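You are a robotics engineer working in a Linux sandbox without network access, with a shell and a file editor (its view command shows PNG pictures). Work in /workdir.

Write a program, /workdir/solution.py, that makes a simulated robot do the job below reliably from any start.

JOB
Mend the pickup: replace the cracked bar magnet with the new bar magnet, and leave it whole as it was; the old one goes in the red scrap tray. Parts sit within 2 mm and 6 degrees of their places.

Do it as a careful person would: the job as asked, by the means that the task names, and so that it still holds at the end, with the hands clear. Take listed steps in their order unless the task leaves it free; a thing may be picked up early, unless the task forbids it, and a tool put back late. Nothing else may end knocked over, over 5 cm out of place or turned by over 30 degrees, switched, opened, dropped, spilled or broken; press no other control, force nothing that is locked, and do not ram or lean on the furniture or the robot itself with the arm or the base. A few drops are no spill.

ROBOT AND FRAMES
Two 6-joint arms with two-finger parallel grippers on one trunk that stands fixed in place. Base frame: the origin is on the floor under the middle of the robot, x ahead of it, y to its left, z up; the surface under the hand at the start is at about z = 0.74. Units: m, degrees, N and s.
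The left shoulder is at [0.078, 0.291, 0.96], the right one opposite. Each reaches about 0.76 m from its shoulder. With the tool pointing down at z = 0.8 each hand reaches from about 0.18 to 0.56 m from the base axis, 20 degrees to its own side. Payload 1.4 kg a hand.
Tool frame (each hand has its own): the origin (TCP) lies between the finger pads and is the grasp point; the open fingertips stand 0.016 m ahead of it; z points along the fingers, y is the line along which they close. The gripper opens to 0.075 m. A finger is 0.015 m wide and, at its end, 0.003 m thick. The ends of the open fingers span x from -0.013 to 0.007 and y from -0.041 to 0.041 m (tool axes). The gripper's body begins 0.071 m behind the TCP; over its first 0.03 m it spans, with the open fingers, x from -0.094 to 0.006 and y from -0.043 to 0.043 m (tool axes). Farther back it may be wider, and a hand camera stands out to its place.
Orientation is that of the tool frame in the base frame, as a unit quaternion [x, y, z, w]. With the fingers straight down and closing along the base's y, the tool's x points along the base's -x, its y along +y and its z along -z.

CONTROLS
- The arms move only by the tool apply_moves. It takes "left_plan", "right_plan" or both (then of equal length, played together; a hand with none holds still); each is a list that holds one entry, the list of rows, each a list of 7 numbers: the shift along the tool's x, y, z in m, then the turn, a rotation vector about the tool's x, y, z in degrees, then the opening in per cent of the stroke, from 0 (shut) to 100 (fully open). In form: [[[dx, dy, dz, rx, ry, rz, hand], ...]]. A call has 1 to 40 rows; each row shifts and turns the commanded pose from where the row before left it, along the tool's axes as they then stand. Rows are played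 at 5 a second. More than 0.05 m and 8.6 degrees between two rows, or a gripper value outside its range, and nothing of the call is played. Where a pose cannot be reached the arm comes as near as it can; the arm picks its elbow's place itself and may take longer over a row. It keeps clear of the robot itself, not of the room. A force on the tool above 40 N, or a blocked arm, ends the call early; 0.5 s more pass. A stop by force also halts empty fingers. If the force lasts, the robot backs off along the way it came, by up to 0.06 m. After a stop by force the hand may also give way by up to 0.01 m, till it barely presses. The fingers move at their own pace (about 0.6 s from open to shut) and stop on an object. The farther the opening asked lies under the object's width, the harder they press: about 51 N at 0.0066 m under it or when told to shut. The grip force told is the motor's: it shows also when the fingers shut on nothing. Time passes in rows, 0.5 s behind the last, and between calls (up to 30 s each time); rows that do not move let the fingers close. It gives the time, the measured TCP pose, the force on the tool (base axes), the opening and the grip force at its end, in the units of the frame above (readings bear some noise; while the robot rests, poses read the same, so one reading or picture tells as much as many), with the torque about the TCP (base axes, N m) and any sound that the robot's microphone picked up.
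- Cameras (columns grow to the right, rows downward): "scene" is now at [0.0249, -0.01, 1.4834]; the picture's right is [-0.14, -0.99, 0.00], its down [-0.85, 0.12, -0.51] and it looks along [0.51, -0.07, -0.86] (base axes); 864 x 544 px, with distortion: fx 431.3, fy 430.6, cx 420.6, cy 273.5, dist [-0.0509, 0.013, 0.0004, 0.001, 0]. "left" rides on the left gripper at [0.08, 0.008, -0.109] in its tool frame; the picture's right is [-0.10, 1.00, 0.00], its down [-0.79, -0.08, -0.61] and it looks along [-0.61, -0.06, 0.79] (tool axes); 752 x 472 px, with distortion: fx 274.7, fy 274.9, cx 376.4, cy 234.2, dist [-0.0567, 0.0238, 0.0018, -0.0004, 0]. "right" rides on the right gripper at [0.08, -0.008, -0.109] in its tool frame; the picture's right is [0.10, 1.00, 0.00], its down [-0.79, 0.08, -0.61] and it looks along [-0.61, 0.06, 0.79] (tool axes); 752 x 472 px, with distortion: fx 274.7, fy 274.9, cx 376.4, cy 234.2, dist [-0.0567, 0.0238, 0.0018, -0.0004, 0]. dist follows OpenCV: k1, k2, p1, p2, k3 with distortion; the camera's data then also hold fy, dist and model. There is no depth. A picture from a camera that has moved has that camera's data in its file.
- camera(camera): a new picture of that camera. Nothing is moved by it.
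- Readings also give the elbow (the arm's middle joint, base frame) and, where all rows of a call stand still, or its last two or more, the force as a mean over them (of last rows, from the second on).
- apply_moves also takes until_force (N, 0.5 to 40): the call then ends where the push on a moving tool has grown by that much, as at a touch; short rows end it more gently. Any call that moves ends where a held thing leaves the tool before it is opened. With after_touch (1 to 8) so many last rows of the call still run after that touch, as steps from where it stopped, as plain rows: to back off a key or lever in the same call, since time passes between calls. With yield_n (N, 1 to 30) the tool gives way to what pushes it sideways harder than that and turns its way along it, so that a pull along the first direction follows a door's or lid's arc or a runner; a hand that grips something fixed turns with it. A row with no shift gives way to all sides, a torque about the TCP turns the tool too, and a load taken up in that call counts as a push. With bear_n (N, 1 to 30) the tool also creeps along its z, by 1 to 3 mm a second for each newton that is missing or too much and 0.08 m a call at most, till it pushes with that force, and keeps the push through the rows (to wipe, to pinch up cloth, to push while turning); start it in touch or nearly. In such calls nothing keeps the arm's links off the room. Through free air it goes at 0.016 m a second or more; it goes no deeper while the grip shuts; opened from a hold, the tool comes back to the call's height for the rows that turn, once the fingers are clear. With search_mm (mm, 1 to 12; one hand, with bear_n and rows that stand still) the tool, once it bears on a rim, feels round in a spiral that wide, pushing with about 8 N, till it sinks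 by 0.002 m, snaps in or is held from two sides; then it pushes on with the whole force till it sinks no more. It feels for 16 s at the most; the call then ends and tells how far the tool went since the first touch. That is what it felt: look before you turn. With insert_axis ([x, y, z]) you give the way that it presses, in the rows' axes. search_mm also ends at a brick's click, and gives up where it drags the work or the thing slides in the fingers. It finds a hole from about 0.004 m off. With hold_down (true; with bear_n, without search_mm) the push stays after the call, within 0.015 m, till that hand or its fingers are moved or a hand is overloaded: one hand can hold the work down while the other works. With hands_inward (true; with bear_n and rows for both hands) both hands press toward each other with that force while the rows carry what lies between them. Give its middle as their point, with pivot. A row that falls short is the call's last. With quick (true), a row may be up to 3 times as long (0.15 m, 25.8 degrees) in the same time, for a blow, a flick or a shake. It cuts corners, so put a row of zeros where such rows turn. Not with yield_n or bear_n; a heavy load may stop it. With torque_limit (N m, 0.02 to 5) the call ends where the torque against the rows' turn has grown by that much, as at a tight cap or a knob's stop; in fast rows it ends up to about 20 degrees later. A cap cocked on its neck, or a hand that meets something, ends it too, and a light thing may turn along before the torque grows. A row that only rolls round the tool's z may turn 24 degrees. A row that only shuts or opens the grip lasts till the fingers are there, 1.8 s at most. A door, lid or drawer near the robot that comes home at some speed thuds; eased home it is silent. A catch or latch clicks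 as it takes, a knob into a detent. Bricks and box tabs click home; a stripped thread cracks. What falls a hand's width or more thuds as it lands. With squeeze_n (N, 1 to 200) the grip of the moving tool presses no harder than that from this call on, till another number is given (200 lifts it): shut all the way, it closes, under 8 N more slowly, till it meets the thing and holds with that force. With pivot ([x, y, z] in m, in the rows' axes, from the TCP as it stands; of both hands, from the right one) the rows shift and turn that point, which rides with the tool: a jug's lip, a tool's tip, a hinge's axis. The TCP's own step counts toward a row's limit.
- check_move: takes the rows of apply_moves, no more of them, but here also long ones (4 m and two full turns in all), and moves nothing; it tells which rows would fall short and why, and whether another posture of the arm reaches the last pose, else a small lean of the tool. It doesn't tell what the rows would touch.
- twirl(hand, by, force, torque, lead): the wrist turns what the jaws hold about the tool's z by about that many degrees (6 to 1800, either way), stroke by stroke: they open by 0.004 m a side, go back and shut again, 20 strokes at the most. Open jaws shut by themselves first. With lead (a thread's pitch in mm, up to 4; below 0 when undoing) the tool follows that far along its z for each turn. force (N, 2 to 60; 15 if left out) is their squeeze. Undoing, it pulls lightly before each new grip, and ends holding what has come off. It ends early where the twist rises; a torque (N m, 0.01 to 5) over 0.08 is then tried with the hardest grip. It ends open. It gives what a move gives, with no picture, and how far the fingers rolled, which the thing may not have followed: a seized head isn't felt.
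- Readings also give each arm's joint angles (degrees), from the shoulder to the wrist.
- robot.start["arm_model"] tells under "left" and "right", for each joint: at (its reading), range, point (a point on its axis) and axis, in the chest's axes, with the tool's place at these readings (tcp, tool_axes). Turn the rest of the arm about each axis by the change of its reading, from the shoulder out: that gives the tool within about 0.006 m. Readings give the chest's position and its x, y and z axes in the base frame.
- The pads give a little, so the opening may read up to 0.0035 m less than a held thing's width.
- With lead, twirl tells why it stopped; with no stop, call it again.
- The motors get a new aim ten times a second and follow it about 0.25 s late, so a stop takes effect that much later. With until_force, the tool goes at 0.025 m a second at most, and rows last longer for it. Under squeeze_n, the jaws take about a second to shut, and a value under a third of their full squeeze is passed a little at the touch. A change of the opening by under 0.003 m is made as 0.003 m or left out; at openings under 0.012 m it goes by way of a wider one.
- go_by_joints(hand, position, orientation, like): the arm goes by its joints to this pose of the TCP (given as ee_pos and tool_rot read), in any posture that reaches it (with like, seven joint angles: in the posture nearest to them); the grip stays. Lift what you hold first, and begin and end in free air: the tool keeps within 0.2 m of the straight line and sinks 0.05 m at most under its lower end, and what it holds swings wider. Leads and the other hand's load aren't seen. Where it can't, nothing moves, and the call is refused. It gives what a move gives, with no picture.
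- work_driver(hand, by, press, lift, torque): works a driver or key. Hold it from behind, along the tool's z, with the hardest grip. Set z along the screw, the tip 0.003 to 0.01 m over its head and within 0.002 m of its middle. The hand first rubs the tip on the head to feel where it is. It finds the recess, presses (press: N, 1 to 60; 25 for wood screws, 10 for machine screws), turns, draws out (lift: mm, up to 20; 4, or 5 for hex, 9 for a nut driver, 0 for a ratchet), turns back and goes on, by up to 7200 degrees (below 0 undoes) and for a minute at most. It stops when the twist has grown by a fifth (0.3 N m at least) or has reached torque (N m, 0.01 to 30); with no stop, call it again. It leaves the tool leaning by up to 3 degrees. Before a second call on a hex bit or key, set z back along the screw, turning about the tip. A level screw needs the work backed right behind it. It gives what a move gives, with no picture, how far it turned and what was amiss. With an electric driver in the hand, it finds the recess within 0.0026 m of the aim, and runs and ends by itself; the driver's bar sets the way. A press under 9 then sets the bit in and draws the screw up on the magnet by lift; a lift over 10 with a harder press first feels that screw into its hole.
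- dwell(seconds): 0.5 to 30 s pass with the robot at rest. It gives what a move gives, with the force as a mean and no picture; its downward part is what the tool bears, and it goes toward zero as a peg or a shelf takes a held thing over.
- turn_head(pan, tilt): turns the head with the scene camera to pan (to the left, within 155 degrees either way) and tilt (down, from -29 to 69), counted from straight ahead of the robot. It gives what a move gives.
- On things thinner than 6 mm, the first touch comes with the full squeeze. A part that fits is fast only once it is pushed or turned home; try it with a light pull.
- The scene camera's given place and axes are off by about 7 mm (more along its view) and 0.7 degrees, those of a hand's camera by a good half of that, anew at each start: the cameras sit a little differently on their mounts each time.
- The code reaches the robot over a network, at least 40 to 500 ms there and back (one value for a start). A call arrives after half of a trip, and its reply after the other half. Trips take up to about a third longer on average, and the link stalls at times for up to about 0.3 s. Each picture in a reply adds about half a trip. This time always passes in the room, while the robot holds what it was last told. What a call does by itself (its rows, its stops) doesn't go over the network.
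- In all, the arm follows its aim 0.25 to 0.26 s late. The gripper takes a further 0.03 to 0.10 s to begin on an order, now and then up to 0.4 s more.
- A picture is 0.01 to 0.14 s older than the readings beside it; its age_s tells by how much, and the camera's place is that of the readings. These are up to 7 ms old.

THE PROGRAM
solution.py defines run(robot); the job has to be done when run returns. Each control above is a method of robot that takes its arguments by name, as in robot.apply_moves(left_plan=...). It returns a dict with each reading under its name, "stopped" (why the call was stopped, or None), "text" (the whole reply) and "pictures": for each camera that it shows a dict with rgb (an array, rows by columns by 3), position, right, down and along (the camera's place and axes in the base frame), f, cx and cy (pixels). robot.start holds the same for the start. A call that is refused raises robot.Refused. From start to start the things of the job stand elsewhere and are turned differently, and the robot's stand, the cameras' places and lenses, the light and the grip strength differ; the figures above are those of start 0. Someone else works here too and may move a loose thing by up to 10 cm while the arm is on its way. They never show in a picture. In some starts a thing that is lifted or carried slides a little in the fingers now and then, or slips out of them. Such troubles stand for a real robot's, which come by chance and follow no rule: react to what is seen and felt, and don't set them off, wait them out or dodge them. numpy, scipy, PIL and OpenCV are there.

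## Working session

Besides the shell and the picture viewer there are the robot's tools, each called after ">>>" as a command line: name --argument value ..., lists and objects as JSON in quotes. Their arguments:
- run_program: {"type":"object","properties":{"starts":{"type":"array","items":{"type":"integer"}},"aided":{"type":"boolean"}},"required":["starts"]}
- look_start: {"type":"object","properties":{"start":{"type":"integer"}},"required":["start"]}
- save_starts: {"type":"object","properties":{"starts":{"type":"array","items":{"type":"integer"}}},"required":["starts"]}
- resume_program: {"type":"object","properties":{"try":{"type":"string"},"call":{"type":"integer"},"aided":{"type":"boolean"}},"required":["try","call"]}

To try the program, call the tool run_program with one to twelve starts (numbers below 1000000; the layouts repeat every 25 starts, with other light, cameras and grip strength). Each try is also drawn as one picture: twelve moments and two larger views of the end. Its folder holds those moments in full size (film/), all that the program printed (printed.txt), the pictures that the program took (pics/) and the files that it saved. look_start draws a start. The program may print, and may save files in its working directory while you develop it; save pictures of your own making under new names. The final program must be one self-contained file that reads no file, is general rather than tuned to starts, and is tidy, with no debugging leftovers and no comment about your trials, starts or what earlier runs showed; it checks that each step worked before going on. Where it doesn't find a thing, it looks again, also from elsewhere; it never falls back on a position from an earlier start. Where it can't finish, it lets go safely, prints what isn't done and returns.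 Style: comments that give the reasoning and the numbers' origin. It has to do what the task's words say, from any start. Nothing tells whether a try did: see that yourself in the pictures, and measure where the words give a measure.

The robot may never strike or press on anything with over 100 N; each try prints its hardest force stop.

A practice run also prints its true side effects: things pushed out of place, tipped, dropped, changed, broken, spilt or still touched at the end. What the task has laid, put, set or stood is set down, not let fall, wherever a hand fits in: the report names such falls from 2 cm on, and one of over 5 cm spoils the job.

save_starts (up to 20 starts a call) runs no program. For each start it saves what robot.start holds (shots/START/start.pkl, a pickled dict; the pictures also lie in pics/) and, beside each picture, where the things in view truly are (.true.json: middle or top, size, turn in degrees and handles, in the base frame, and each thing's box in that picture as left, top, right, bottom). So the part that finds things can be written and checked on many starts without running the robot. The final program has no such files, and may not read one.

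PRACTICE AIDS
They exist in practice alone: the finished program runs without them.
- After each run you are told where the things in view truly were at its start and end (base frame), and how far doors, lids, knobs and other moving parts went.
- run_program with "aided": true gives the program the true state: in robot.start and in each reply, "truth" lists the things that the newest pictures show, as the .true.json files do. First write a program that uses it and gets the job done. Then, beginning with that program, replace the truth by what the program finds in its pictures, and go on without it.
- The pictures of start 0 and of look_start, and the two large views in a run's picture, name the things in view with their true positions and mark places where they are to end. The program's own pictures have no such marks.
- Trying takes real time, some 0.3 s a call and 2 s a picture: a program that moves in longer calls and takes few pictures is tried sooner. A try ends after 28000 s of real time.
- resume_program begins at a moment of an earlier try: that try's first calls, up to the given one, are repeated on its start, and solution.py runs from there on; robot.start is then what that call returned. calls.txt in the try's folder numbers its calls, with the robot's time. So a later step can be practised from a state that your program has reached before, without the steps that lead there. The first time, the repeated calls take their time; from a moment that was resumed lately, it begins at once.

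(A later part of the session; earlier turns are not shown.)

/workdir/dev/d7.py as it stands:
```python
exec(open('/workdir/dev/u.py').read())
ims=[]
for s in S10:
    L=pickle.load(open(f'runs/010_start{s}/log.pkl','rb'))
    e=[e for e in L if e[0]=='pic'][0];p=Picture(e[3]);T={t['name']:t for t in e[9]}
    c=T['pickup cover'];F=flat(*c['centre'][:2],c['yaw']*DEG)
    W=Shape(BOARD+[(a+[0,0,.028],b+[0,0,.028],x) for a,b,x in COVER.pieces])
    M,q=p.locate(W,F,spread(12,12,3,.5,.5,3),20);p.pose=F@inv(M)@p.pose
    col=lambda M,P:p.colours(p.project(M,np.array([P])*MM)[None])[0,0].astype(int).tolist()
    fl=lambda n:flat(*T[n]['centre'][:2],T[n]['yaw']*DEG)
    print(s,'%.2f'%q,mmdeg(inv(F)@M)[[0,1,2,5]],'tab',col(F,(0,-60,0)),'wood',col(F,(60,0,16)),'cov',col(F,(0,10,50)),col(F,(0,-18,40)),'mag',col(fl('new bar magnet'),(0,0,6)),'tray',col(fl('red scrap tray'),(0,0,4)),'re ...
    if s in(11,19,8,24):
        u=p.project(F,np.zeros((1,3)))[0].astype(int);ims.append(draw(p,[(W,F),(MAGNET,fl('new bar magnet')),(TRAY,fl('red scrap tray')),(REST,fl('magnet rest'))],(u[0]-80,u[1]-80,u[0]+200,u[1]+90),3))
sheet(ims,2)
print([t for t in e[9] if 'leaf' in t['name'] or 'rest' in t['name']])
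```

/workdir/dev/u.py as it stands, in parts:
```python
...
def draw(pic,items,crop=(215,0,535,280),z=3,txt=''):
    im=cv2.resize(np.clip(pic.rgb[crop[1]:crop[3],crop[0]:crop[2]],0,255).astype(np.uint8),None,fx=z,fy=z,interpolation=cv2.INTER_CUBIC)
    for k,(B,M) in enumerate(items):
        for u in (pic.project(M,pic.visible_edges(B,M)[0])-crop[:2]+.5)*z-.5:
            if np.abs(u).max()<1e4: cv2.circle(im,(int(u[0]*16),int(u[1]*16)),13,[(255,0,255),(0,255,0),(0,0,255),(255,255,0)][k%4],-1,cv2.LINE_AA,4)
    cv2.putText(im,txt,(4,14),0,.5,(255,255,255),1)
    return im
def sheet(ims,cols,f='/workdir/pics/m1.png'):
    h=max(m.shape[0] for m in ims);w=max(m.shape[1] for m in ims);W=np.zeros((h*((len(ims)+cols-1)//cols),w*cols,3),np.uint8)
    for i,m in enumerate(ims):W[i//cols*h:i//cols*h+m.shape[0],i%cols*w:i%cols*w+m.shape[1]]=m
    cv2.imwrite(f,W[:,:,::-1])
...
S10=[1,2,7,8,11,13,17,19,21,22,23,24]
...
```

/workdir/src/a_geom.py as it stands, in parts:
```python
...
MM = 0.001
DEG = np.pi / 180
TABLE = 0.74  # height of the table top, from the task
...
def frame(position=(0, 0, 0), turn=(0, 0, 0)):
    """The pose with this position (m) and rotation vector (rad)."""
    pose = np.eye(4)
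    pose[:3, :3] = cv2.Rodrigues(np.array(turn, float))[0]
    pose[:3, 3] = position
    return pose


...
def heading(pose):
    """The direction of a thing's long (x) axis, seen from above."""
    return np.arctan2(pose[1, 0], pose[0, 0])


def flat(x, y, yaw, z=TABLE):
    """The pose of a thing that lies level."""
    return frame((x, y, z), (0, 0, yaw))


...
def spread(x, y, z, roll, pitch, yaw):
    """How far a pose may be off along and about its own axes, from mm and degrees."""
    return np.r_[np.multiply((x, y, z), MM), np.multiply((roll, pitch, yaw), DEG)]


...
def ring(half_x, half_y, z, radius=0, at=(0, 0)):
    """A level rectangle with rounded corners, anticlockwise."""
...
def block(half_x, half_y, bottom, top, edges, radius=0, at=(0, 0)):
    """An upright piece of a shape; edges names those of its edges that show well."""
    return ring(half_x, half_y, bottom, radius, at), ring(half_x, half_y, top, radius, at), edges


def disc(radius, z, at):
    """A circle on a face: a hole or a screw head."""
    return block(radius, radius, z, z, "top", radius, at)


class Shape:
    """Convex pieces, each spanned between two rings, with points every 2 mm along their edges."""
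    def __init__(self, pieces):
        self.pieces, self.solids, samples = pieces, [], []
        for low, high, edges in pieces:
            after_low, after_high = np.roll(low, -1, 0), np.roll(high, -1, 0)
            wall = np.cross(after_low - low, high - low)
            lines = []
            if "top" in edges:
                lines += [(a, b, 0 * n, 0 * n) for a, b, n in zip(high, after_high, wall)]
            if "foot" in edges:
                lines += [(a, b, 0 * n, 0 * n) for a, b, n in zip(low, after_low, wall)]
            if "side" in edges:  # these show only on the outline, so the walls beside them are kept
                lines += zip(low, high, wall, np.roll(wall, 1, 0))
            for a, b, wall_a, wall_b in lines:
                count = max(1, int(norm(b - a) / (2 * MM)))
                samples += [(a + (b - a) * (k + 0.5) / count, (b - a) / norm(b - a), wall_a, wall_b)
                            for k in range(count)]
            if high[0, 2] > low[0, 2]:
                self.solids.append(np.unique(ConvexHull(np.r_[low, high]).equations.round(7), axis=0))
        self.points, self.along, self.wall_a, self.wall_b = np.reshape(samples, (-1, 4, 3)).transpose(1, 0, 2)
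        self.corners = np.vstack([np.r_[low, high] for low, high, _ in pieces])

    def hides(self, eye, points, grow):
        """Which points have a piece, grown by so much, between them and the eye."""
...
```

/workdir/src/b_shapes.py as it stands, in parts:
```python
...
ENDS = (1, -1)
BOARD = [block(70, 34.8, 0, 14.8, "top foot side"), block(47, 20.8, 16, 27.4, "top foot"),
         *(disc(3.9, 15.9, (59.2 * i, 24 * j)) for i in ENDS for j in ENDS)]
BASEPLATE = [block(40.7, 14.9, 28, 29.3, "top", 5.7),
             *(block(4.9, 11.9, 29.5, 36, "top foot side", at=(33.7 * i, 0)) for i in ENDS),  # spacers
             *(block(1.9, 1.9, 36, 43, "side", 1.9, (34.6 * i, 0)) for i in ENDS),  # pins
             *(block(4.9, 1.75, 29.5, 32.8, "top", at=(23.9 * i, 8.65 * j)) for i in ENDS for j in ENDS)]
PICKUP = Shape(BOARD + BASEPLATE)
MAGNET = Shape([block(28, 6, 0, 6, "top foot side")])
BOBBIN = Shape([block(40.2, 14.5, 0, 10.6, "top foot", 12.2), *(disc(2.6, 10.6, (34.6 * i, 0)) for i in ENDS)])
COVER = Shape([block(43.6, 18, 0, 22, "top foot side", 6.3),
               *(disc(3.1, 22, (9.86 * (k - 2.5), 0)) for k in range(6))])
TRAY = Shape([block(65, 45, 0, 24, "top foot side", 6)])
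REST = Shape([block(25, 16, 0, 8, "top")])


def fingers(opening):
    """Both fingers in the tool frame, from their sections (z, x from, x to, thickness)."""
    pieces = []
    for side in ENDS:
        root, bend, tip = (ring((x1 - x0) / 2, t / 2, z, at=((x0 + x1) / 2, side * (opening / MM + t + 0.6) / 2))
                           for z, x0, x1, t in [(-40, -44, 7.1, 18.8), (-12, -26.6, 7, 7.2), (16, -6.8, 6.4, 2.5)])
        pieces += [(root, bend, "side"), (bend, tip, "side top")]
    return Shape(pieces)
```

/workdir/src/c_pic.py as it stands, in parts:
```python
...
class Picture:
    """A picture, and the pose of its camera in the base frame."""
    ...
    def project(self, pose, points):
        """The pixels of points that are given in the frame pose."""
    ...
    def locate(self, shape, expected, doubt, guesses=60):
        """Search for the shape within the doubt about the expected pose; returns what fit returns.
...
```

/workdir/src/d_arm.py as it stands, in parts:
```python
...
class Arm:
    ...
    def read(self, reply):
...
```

View /workdir/pics/m1.png

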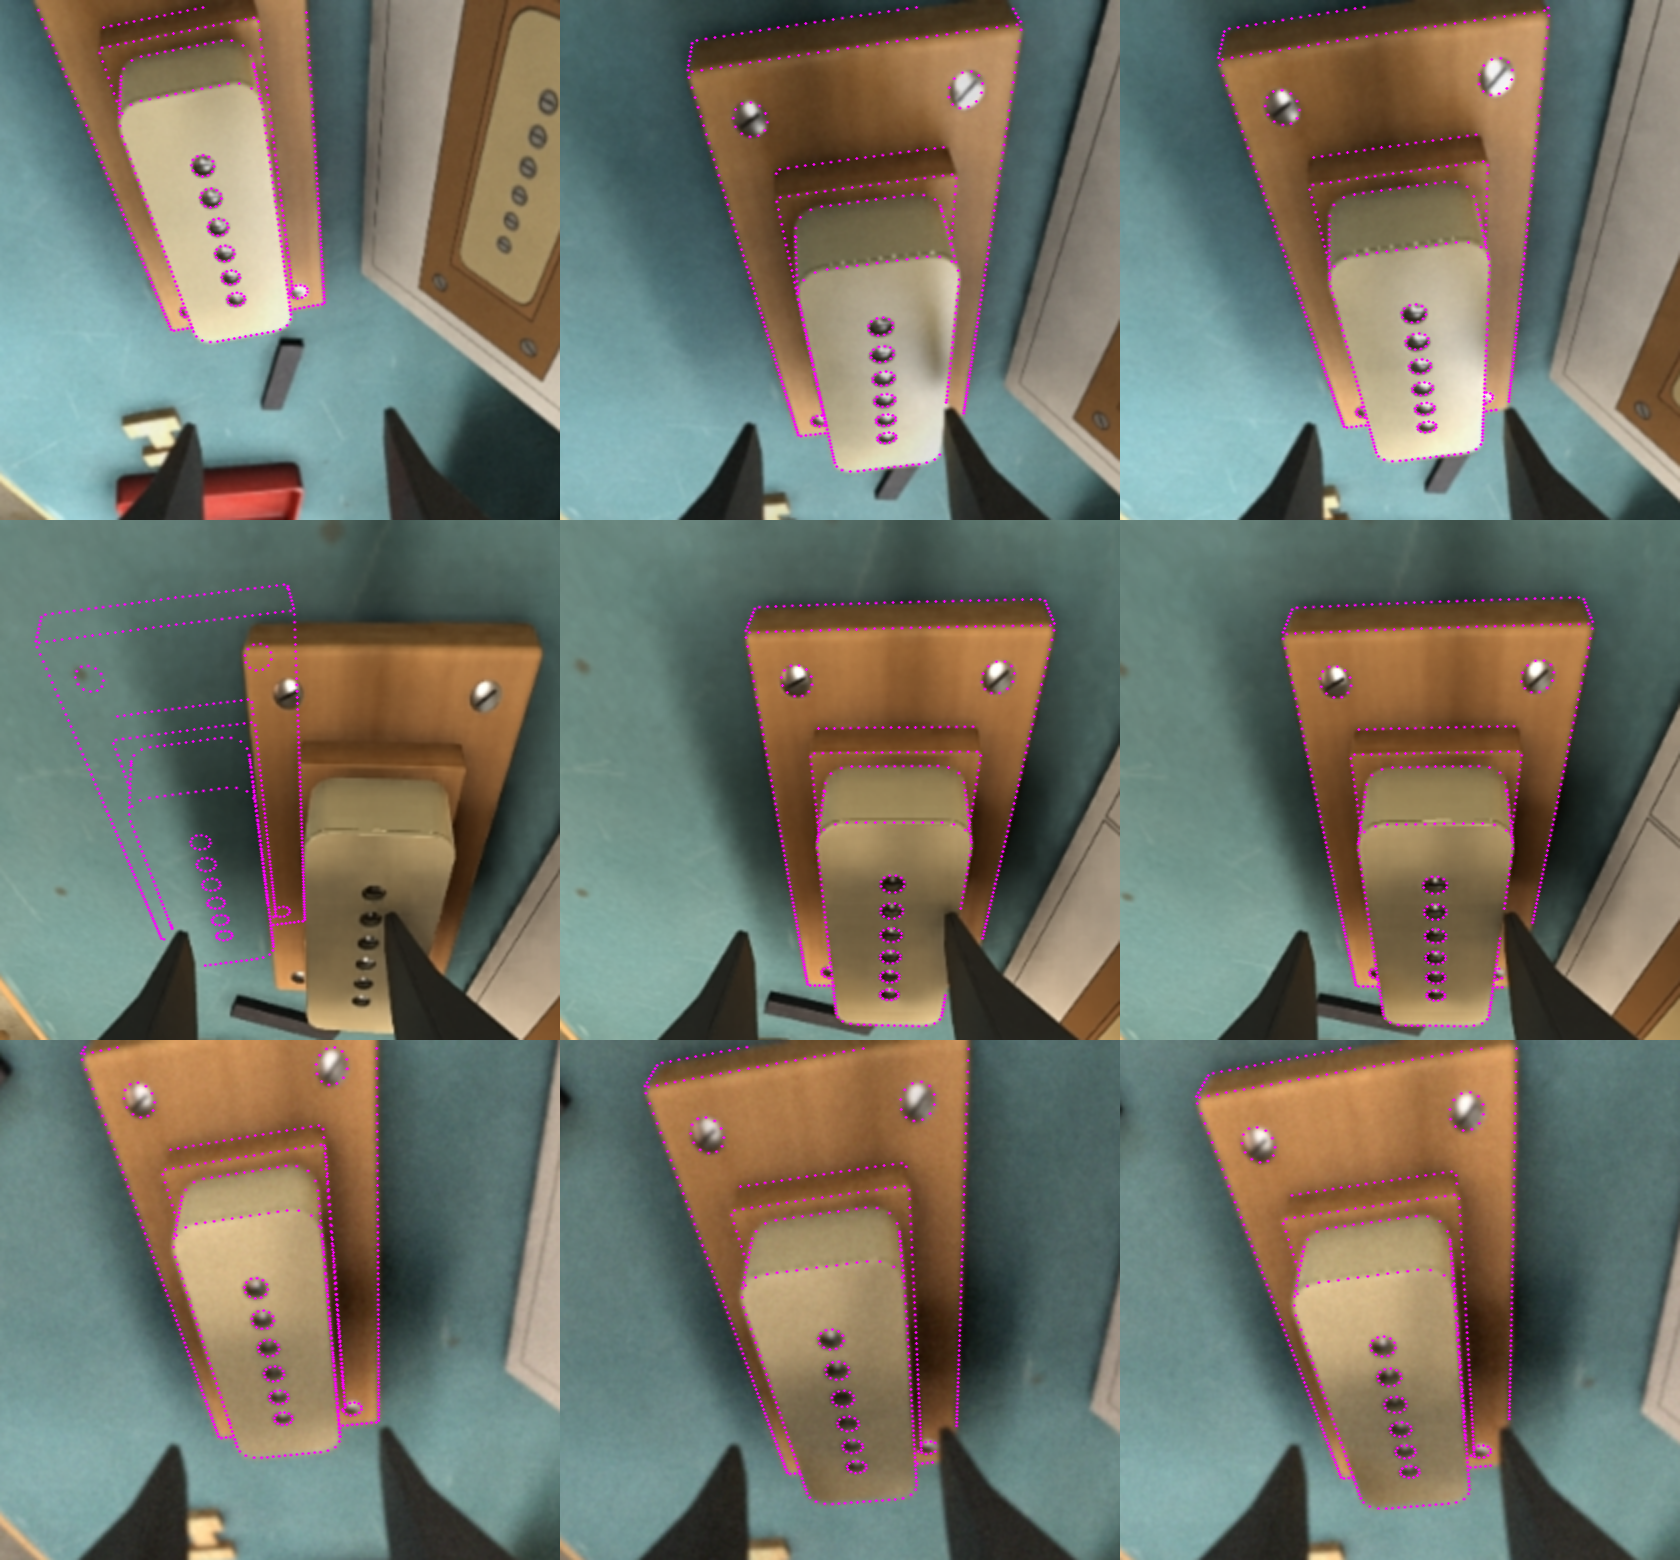

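```bash
cd /workdir; rm pics/m1.png; sed -i "s/for t in e\[9\]}/for t in e[9] if 'centre' in t}/" dev/d7.py; python dev/d7.py
```

```text
Traceback (most recent call last):
  File "/workdir/dev/d7.py", line 11, in <module>
    print(s,'%.2f'%q,mmdeg(inv(F)@M)[[0,1,2,5]],'tab',col(F,(0,-60,0)),'wood',col(F,(60,0,16)),'cov',col(F,(0,10,50)),col(F,(0,-18,40)),'mag',col(fl('new bar magnet'),(0,0,6)),'tray',col(fl('red scrap tray'),(0,0,4)),'rest',col(fl('magnet rest'),(18,0,8)))
                                                                                                                                                                                           ~~^^^^^^^^^^^^^^^^^^
  File "/workdir/dev/d7.py", line 10, in <lambda>
    fl=lambda n:flat(*T[n]['centre'][:2],T[n]['yaw']*DEG)
                      ~^^^
KeyError: 'red scrap tray'
```

View /workdir/pics/m1.png

```text
The path /workdir/pics/m1.png does not exist. Please provide a valid path.
```

```bash
cd /workdir; sed -i "s/for t in e\[9\] if 'centre' in t}/for t in e[9]};[t.setdefault('centre',t.get('top')) for t in T.values()]/" dev/d7.py; python dev/d7.py 2>&1 | cut -c1-900
```

```text
Traceback (most recent call last):
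  File "/workdir/dev/d7.py", line 11, in <module>
    print(s,'%.2f'%q,mmdeg(inv(F)@M)[[0,1,2,5]],'tab',col(F,(0,-60,0)),'wood',col(F,(60,0,16)),'cov',col(F,(0,10,50)),col(F,(0,-18,40)),'mag',col(fl('new bar magnet'),(0,0,6)),'tray',col(fl('red scrap tray'),(0,0,4)),'rest',col(fl('magnet rest'),(18,0,8)))
                                                                                                                                                                                                                                    ~~^^^^^^^^^^^^^^^
  File "/workdir/dev/d7.py", line 10, in <lambda>
    fl=lambda n:flat(*T[n]['centre'][:2],T[n]['yaw']*DEG)
                      ~^^^
KeyError: 'magnet rest'
```

```bash
cd /workdir; cat >> dev/u.py <<'E'
def truth(s):
    T={}
    for k in (s%25,s%25+25):
        for f in glob.glob(f'/workdir/shots/{k}/pics/*.true.json'):
            for t in json.load(open(f))['things']:
                if 'centre' in t: T[t['name']]=t
    return T
E
sed -i "s/T={t\['name'\].*/T=truth(s)/; s/^print(\[t for t in e\[9\]/print([t for t in T.values()/" dev/d7.py; python dev/d7.py 2>&1 | cut -c1-900
```

```text
1 0.78 [ -8.51   8.97   7.73   0.63] tab [95, 131, 132] wood [179, 134, 86] cov [249, 229, 177] [111, 97, 66] mag [73, 76, 74] tray [212, 105, 93] rest [254, 227, 163]
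2 0.82 [ -1.18  -8.59   2.43   0.04] tab [85, 115, 115] wood [168, 119, 72] cov [242, 218, 167] [120, 100, 68] mag [56, 56, 55] tray [161, 57, 48] rest [207, 163, 111]
7 0.81 [ -9.49  -4.34   1.53   0.24] tab [118, 144, 130] wood [230, 152, 85] cov [254, 254, 181] [161, 128, 78] mag [90, 79, 72] tray [212, 75, 60] rest [253, 206, 131]
8 0.80 [  9.42  -6.40  -3.82  -0.12] tab [90, 123, 126] wood [182, 134, 92] cov [235, 215, 167] [105, 88, 56] mag [52, 53, 50] tray [183, 94, 94] rest [236, 195, 145]
11 0.79 [-13.62 -16.23  -2.51   0.24] tab [69, 95, 95] wood [141, 99, 59] cov [201, 180, 133] [97, 84, 57] mag [57, 57, 59] tray [150, 79, 80] rest [188, 153, 110]
13 0.80 [  6.35  -0.30   0.29   0.13] tab [97, 129, 131] wood [178, 133, 89] cov [220, 218, 175] [114, 100, 71] mag [63, 61, 60] tray [183, 91, 91] rest [220, 189, 144]
17 0.81 [ -7.16  -8.79  -1.81   0.09] tab [82, 105, 104] wood [166, 114, 73] cov [215, 183, 137] [101, 79, 51] mag [47, 45, 45] tray [170, 79, 76] rest [210, 162, 115]
19 0.84 [ -8.30   0.33   0.50  -0.13] tab [116, 153, 153] wood [223, 168, 114] cov [254, 254, 207] [126, 106, 71] mag [94, 94, 94] tray [219, 102, 96] rest [253, 216, 160]
21 0.81 [ -0.46  -1.93  -4.64   0.17] tab [92, 126, 121] wood [189, 139, 86] cov [245, 229, 174] [110, 94, 60] mag [71, 71, 67] tray [205, 110, 94] rest [225, 185, 128]
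22 0.83 [ 12.65  -1.13  -6.05  -0.32] tab [111, 143, 139] wood [216, 157, 100] cov [254, 236, 181] [108, 91, 58] mag [85, 82, 79] tray [238, 128, 117] rest [254, 212, 155]
23 0.83 [ -0.85  14.01   0.30   0.50] tab [100, 130, 123] wood [202, 143, 86] cov [254, 232, 173] [120, 99, 62] mag [81, 75, 69] tray [203, 93, 79] rest [243, 191, 128]
24 0.81 [ -5.77   1.63  -8.06   0.44] tab [100, 127, 120] wood [200, 141, 84] cov [254, 228, 170] [132, 102, 60] mag [74, 69, 64] tray [185, 70, 58] rest [235, 187, 127]
[{'name': 'pickup leaflet', 'centre': [0.417, 0.378, 0.873], 'size': [0.42, 0.193, 0.265], 'yaw': -43.0, 'tilt': 0, 'foot_top_z': [0.74, 1.005], 'box': [396, -17, 778, 469]}, {'name': 'magnet rest', 'centre': [0.506, -0.046, 0.744], 'size': [0.05, 0.032, 0.008], 'yaw': -45.0, 'tilt': 0, 'foot_top_z': [0.74, 0.748]}]
```

View /workdir/pics/m1.png

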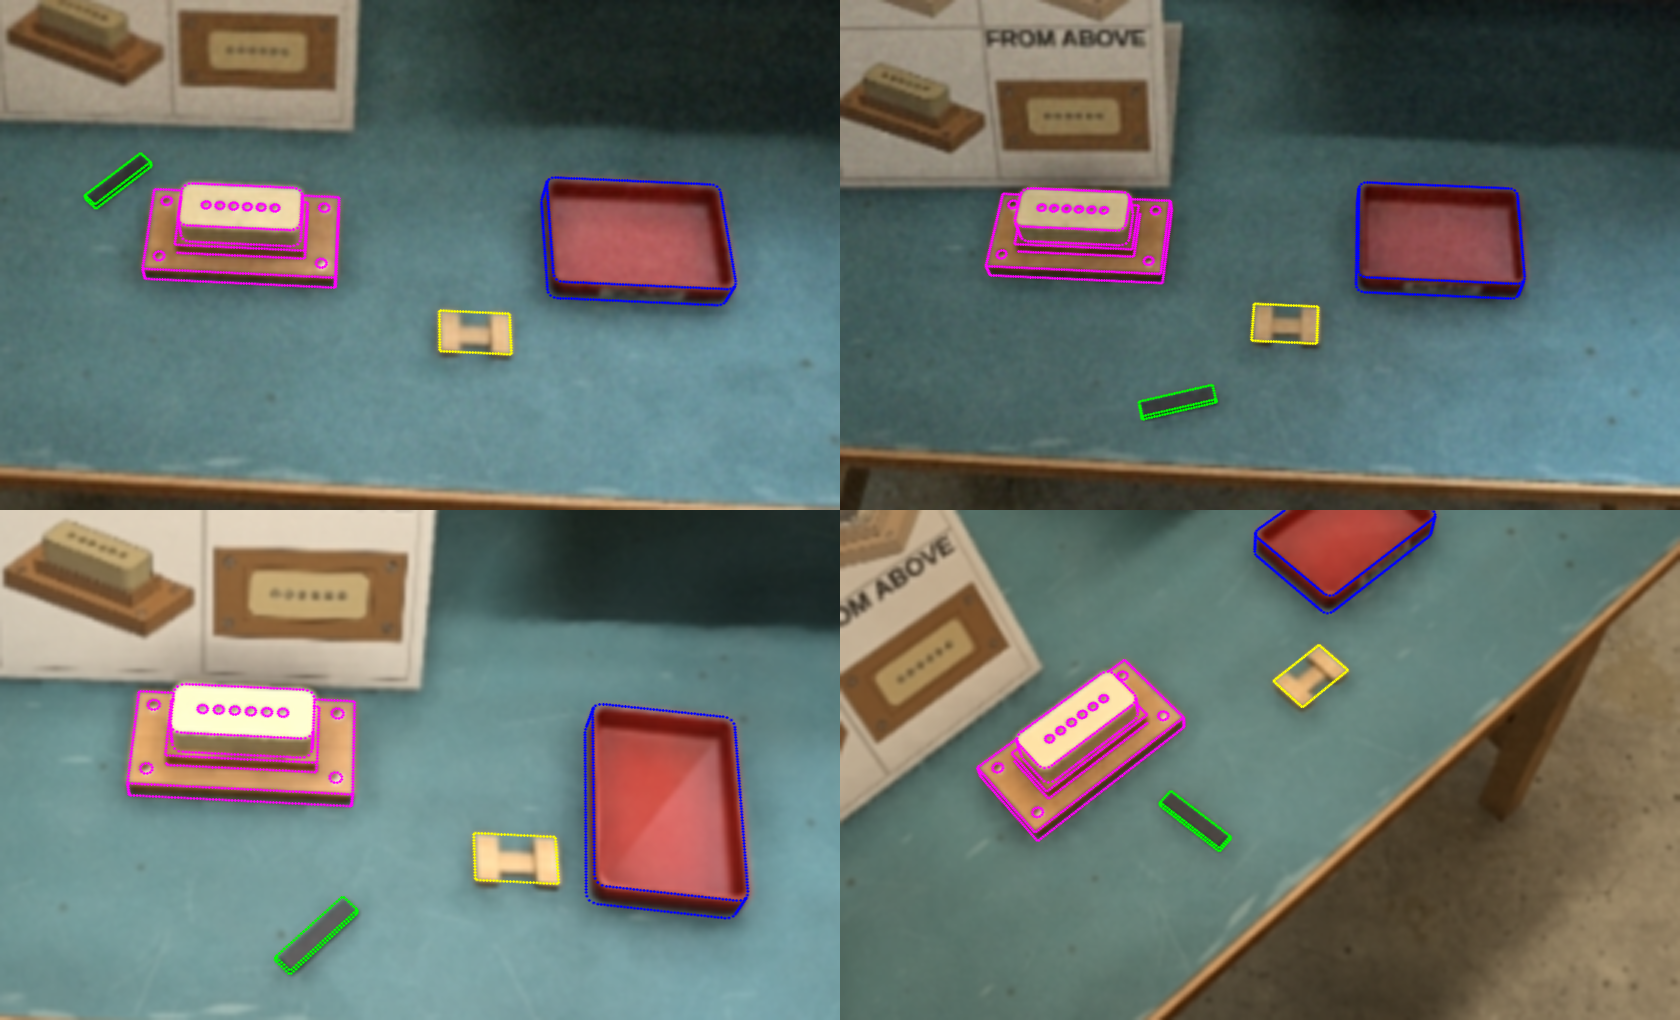

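```bash
cd /workdir; python - <<'E'
s=open('src/b_shapes.py').read()
i=s.index('PICKUP = Shape');j=s.index('def fingers')
s=s[:i]+'''MAGNET = Shape([block(28, 6, 0, 6, "top foot side")])
BOBBIN = Shape([block(40.2, 14.5, 0, 10.6, "top foot", 12.2), *(disc(2.6, 10.6, (34.6 * i, 0)) for i in ENDS)])
COVER = Shape([block(43.6, 18, 0, 22, "top foot side", 6.3),
               *(disc(3.1, 22, (9.86 * (k - 2.5), 0)) for k in range(6))])
TRAY = Shape([block(65, 45, 24, 24, "top", 6), block(62, 42, 24, 24, "top", 3), block(65, 45, 0, 0, "top", 6),
              block(62, 42, 0, 4, ""), *(block(1.5, 42, 0, 24, "", at=(63 * i, 0)) for i in ENDS),
              *(block(62, 1.5, 0, 24, "", at=(0, 43 * i)) for i in ENDS)])
REST = Shape([block(25, 16, 0, 8, "top")])
# The leaflet is a tent; its frame lies 20 mm behind its front foot.
LEAFLET = Shape([(ring(210, 96.5, 0, at=(0, 76.5)), ring(210, 2, 265, at=(0, 76.5)), "top foot side")])

# The parts from the bottom up, as the leaflet shows them, each with the height of its seat.
LAYERS = [(MAGNET, 29.5 * MM), (BOBBIN, 36 * MM), (COVER, 28 * MM)]
# The pickup with none to all of its parts in place.
PICKUP = [Shape(BOARD + BASEPLATE + [(low + (0, 0, seat), high + (0, 0, seat), edges)
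                                     for part, seat in LAYERS[:count] for low, high, edges in part.pieces])
          for count in range(4)]


'''+s[j:]
open('src/b_shapes.py','w').write(s)
s=open('src/a_geom.py').read()
s=s.replace('''        self.corners = np.vstack([np.r_[low, high] for low, high, _ in pieces])
''','''        self.corners = np.vstack([np.r_[low, high] for low, high, _ in pieces])
        self.size = self.corners.max(0)  # half its length, half its width, and its height
''')
open('src/a_geom.py','w').write(s)
E
cat > src/e_survey.py <<'E'
# ---------------------------------------------------------------- the table, seen from the head

class Survey:
    """A head-camera picture, sorted by colour and searched for things that lie on the table."""

    CELL = 2 * MM
    ORIGIN = np.array([0.05, -0.6])  # the map covers all that the arms can reach
    SIZE = (450, 650)

    def __init__(self, picture):
        self.picture = picture
        red, green, blue = cv2.split(cv2.GaussianBlur(picture.rgb, (0, 0), 0.7) + 4)
        warmth, light = np.log(2 * red / (green + blue)), red + green + blue
        # The table's top is the one large teal thing; the others' colours are taken against it.
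        teal = self.largest((warmth < np.percentile(warmth, 12) + 0.1) & (light > 120))
        warmth, light = warmth - np.median(warmth[teal]), light / np.median(light[teal])
        self.bare = warmth < 0.16  # grey lies at 0.3, wood at 0.8, and the tray beyond that
        top = cv2.convexHull(cv2.findNonZero(self.largest(self.bare & (light > 0.25)).astype(np.uint8)))
        self.top = cv2.fillConvexPoly(np.zeros(teal.shape, np.uint8), top, 1) > 0
        self.other = self.top & ~self.bare
        self.red = self.other & (warmth > 0.55) & (green < 1.3 * blue)
        self.pale = self.other & ~self.red & (light > 0.9)
        self.dark = self.other & (light < 0.9)
        self.unclaimed = np.ones(teal.shape, bool)

    @staticmethod
    def largest(mask):
        mask = cv2.morphologyEx(mask.astype(np.uint8), cv2.MORPH_OPEN, np.ones((5, 5)))
        _, labels, stats, _ = cv2.connectedComponentsWithStats(mask, connectivity=4)
        return labels == 1 + stats[1:, cv2.CC_STAT_AREA].argmax()

    def from_above(self, mask, height=0.0):
        """A mask of the picture as a map (rows along x, columns along y) at a height over the table."""
        cells = np.indices(self.SIZE).reshape(2, -1).T * self.CELL + self.ORIGIN
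        pixels = self.picture.project(np.eye(4), np.c_[cells, np.full(len(cells), TABLE + height)])
        return cv2.remap(mask.astype(np.float32), pixels.reshape(*self.SIZE, 2).astype(np.float32), None,
                         cv2.INTER_LINEAR)

    def patches(self, mask, half_x, half_y, height, count):
        """The poses at which an oblong of this size is best filled by the mask, with bare table round it."""
        filled, bare = self.from_above(mask & self.unclaimed, height), self.from_above(self.bare, height)
        reach = int((np.hypot(half_x, half_y) + 0.02) / self.CELL)
        x, y = np.mgrid[-reach:reach + 1, -reach:reach + 1] * self.CELL
        best, yaws = np.zeros(self.SIZE), np.zeros(self.SIZE)
        for yaw in np.arange(-180, 0, 6) * DEG:
            out = np.maximum(np.abs(x * np.cos(yaw) + y * np.sin(yaw)) - half_x,
                             np.abs(y * np.cos(yaw) - x * np.sin(yaw)) - half_y)
            inside, around = out < 0, (out > 0.004) & (out < 0.014)
            score = (cv2.filter2D(filled, -1, inside / inside.sum())
                     * (0.2 + 0.8 * cv2.filter2D(bare, -1, around / around.sum())))
            yaws[score > best] = yaw
            best = np.maximum(best, score)
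        found = []
        while len(found) < count and best.max() > 0.25:
            cell = np.unravel_index(best.argmax(), self.SIZE)
            found.append((flat(*(self.ORIGIN + np.multiply(cell, self.CELL)), yaws[cell]), best.max()))
            cv2.circle(best, (int(cell[1]), int(cell[0])), int(half_x / self.CELL), 0, -1)
        return found

    def find(self, shape, mask, least=0.45):
        """The pose of the thing of this shape and colour, or None; its pixels then count as taken."""
        half_x, half_y, height = shape.size
        if shape is LEAFLET:  # only the strip along its front foot lies near the table
            half_y, height = 0.02, 0
        best, best_merit = None, 0
        for pose, fill in self.patches(mask, half_x, half_y, min(height, 0.03) / 2, 3):
            if pose[:2, 1] @ pose[:2, 3] < 0:  # y is to point away from the robot
                pose = pose @ frame(turn=(0, 0, np.pi))
            pose, match = self.picture.locate(shape, pose, spread(8, 6, 0.5, 0.2, 0.2, 4), 15)
            if match > least and match * fill > best_merit:
                best, best_merit = flat(*pose[:2, 3], heading(pose)), match * fill
        if best is not None:
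            self.claim(shape, best)
        return best

    def claim(self, shape, pose):
        outline = cv2.convexHull(self.picture.project(pose, shape.corners).round().astype(np.int32))
        taken = cv2.fillConvexPoly(np.zeros(self.bare.shape, np.uint8), outline, 1)
        self.unclaimed &= cv2.dilate(taken, np.ones((3, 3))) == 0


E
cat > dev/d8.py <<'E'
exec(open('/workdir/dev/u.py').read())
ims=[]
for s in S10:
    L=pickle.load(open(f'runs/010_start{s}/log.pkl','rb'));t0=time.time()
    e=[e for e in L if e[0]=='pic'][0];p=Picture(e[3]);T=truth(s);V=Survey(p);it=[];o=''
    lo=p.locate
    def spy(*a):
        r=lo(*a);Q.append(r[1]);return r
    p.locate=spy
    for n,sh,m in(('pickup cover',PICKUP[3],V.other&~V.red),('pickup leaflet',LEAFLET,V.other),('red scrap tray',TRAY,V.red),('magnet rest',REST,V.pale),('c',COVER,V.pale),('b',BOBBIN,V.dark),('new bar magnet',MAGNET,V.dark),('m',MAGNET,V.dark)):
        Q=[];M=V.find(sh,m);o+=' |%s %s'%(n.split()[-1][:4],','.join('%d'%(100*q) for q in Q))
        if M is None:continue
        it.append((sh,M))
        if n not in T:o+=' FALSE';continue
        if sh is LEAFLET:M=M@frame((0,.0765,0))
        o+=' (%d %d %.0f)'%(*(1000*(M[:2,3]-T[n]['centre'][:2])),(heading(M)/DEG-T[n]['yaw']+90)%180-90)
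    print(s,o,'%.1fs'%(time.time()-t0))
    p.rgb=p.rgb*.6+100*np.dstack([V.red|V.pale,V.pale,V.dark])+30*V.top[...,None]
    if s in(1,7,11,19,22,24):ims.append(draw(p,it,(30,20,830,520),1))
sheet(ims,2)
E
python dev/d8.py
```

```text
1  |cove 71,30,9 (13 11 1) |leaf 7,12,26 |tray 57,25,25 (14 5 0) |rest 14,67,15 (218 476 -29) |c 40,33,42 |b 14,36,41 |magn 26,10,14 |m 26,10,14 5.5s
2  |cove 81,39,28 (-7 1 -0) |leaf 71,31,12 FALSE |tray 58,11,12 (-8 -1 -0) |rest 76,35,75 (-8 0 0) |c  |b 31,39,18 |magn 88,37,54 (-7 2 -0) |m 37,54,44 FALSE 5.3s
7  |cove 80,41,29 (-3 9 0) |leaf 70,32,9 (0 10 0) |tray 57,11,13 (-2 7 1) |rest 74,29,23 (-3 7 0) |c  |b 38,37,34 |magn 88,39,50 (-3 6 1) |m 39,50,41 FALSE 5.3s
8  |cove 78,43,25 (-8 -9 -0) |leaf 53,25,10 (-5 -10 -1) |tray 53,14,14 (-10 -9 0) |rest 75,25,73 (-8 -9 -1) |c  |b 46,35,31 FALSE |magn 71,39,70 (-10 -10 -0) |m 39,33 5.3s
11  |cove 16,20,13 |leaf 16,11,23 |tray  |rest  |c  |b 45,33,22 FALSE |magn 51,41,56 (61 -544 69) |m 51,42,43 FALSE 5.2s
13  |cove 80,35,20 (0 -6 0) |leaf 55,33,11 (3 -7 1) |tray 61,13,12 (0 -8 -0) |rest 78,21,26 (0 -8 -1) |c  |b 37,33,46 FALSE |magn 87,31,37 (0 -6 0) |m 31,37,34 5.3s
17  |cove 81,39,31 (-9 6 0) |leaf 57,23,12 (-6 6 0) |tray 56,11,16 (-10 6 -0) |rest 74,31,28 (-9 5 -0) |c  |b 30,41,37 |magn 92,28,41 (-9 5 1) |m 28,41,37 5.5s
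19  |cove 81,30,25 (0 8 -0) |leaf 54,4,21 (4 6 -0) |tray 53,25,20 (-1 7 1) |rest 74,74,31 (0 7 -0) |c  |b 34,41,28 |magn 66,29,42 (-1 7 0) |m 29,42,39 5.5s
21  |cove 79,46,30 (-5 0 0) |leaf 18,10,18 |tray 53,30,19 (-6 1 0) |rest 71 (-4 0 -0) |c  |b 21,52,38 FALSE |magn 56,1,12 (-120 355 -18) |m 1,12,24 5.4s
22  |cove 79,25,39 (-5 -12 -0) |leaf 52,22,5 (-1 -13 -0) |tray 46,18,23 (-7 -11 -0) |rest 74,73,31 (-5 -12 -0) |c  |b 40,17 |magn 92,35,38 (-6 -12 0) |m 35,38,31 5.5s
23  |cove 82,38,22 (13 0 0) |leaf 69,25,5 (18 2 0) |tray 51,19,12 (14 0 0) |rest 77,28,39 (14 0 1) |c  |b 33,33,32 |magn 79,34,52 (14 0 0) |m 34,52,39 FALSE 5.4s
24  |cove 75,47,30 (-7 4 0) |leaf 56,37,6 (-12 10 0) |tray 51,14,20 (-8 7 0) |rest 74,25,24 (-7 6 1) |c  |b 23 |magn 73,38,35 (-6 4 0) |m 38,35,30 5.3s
```

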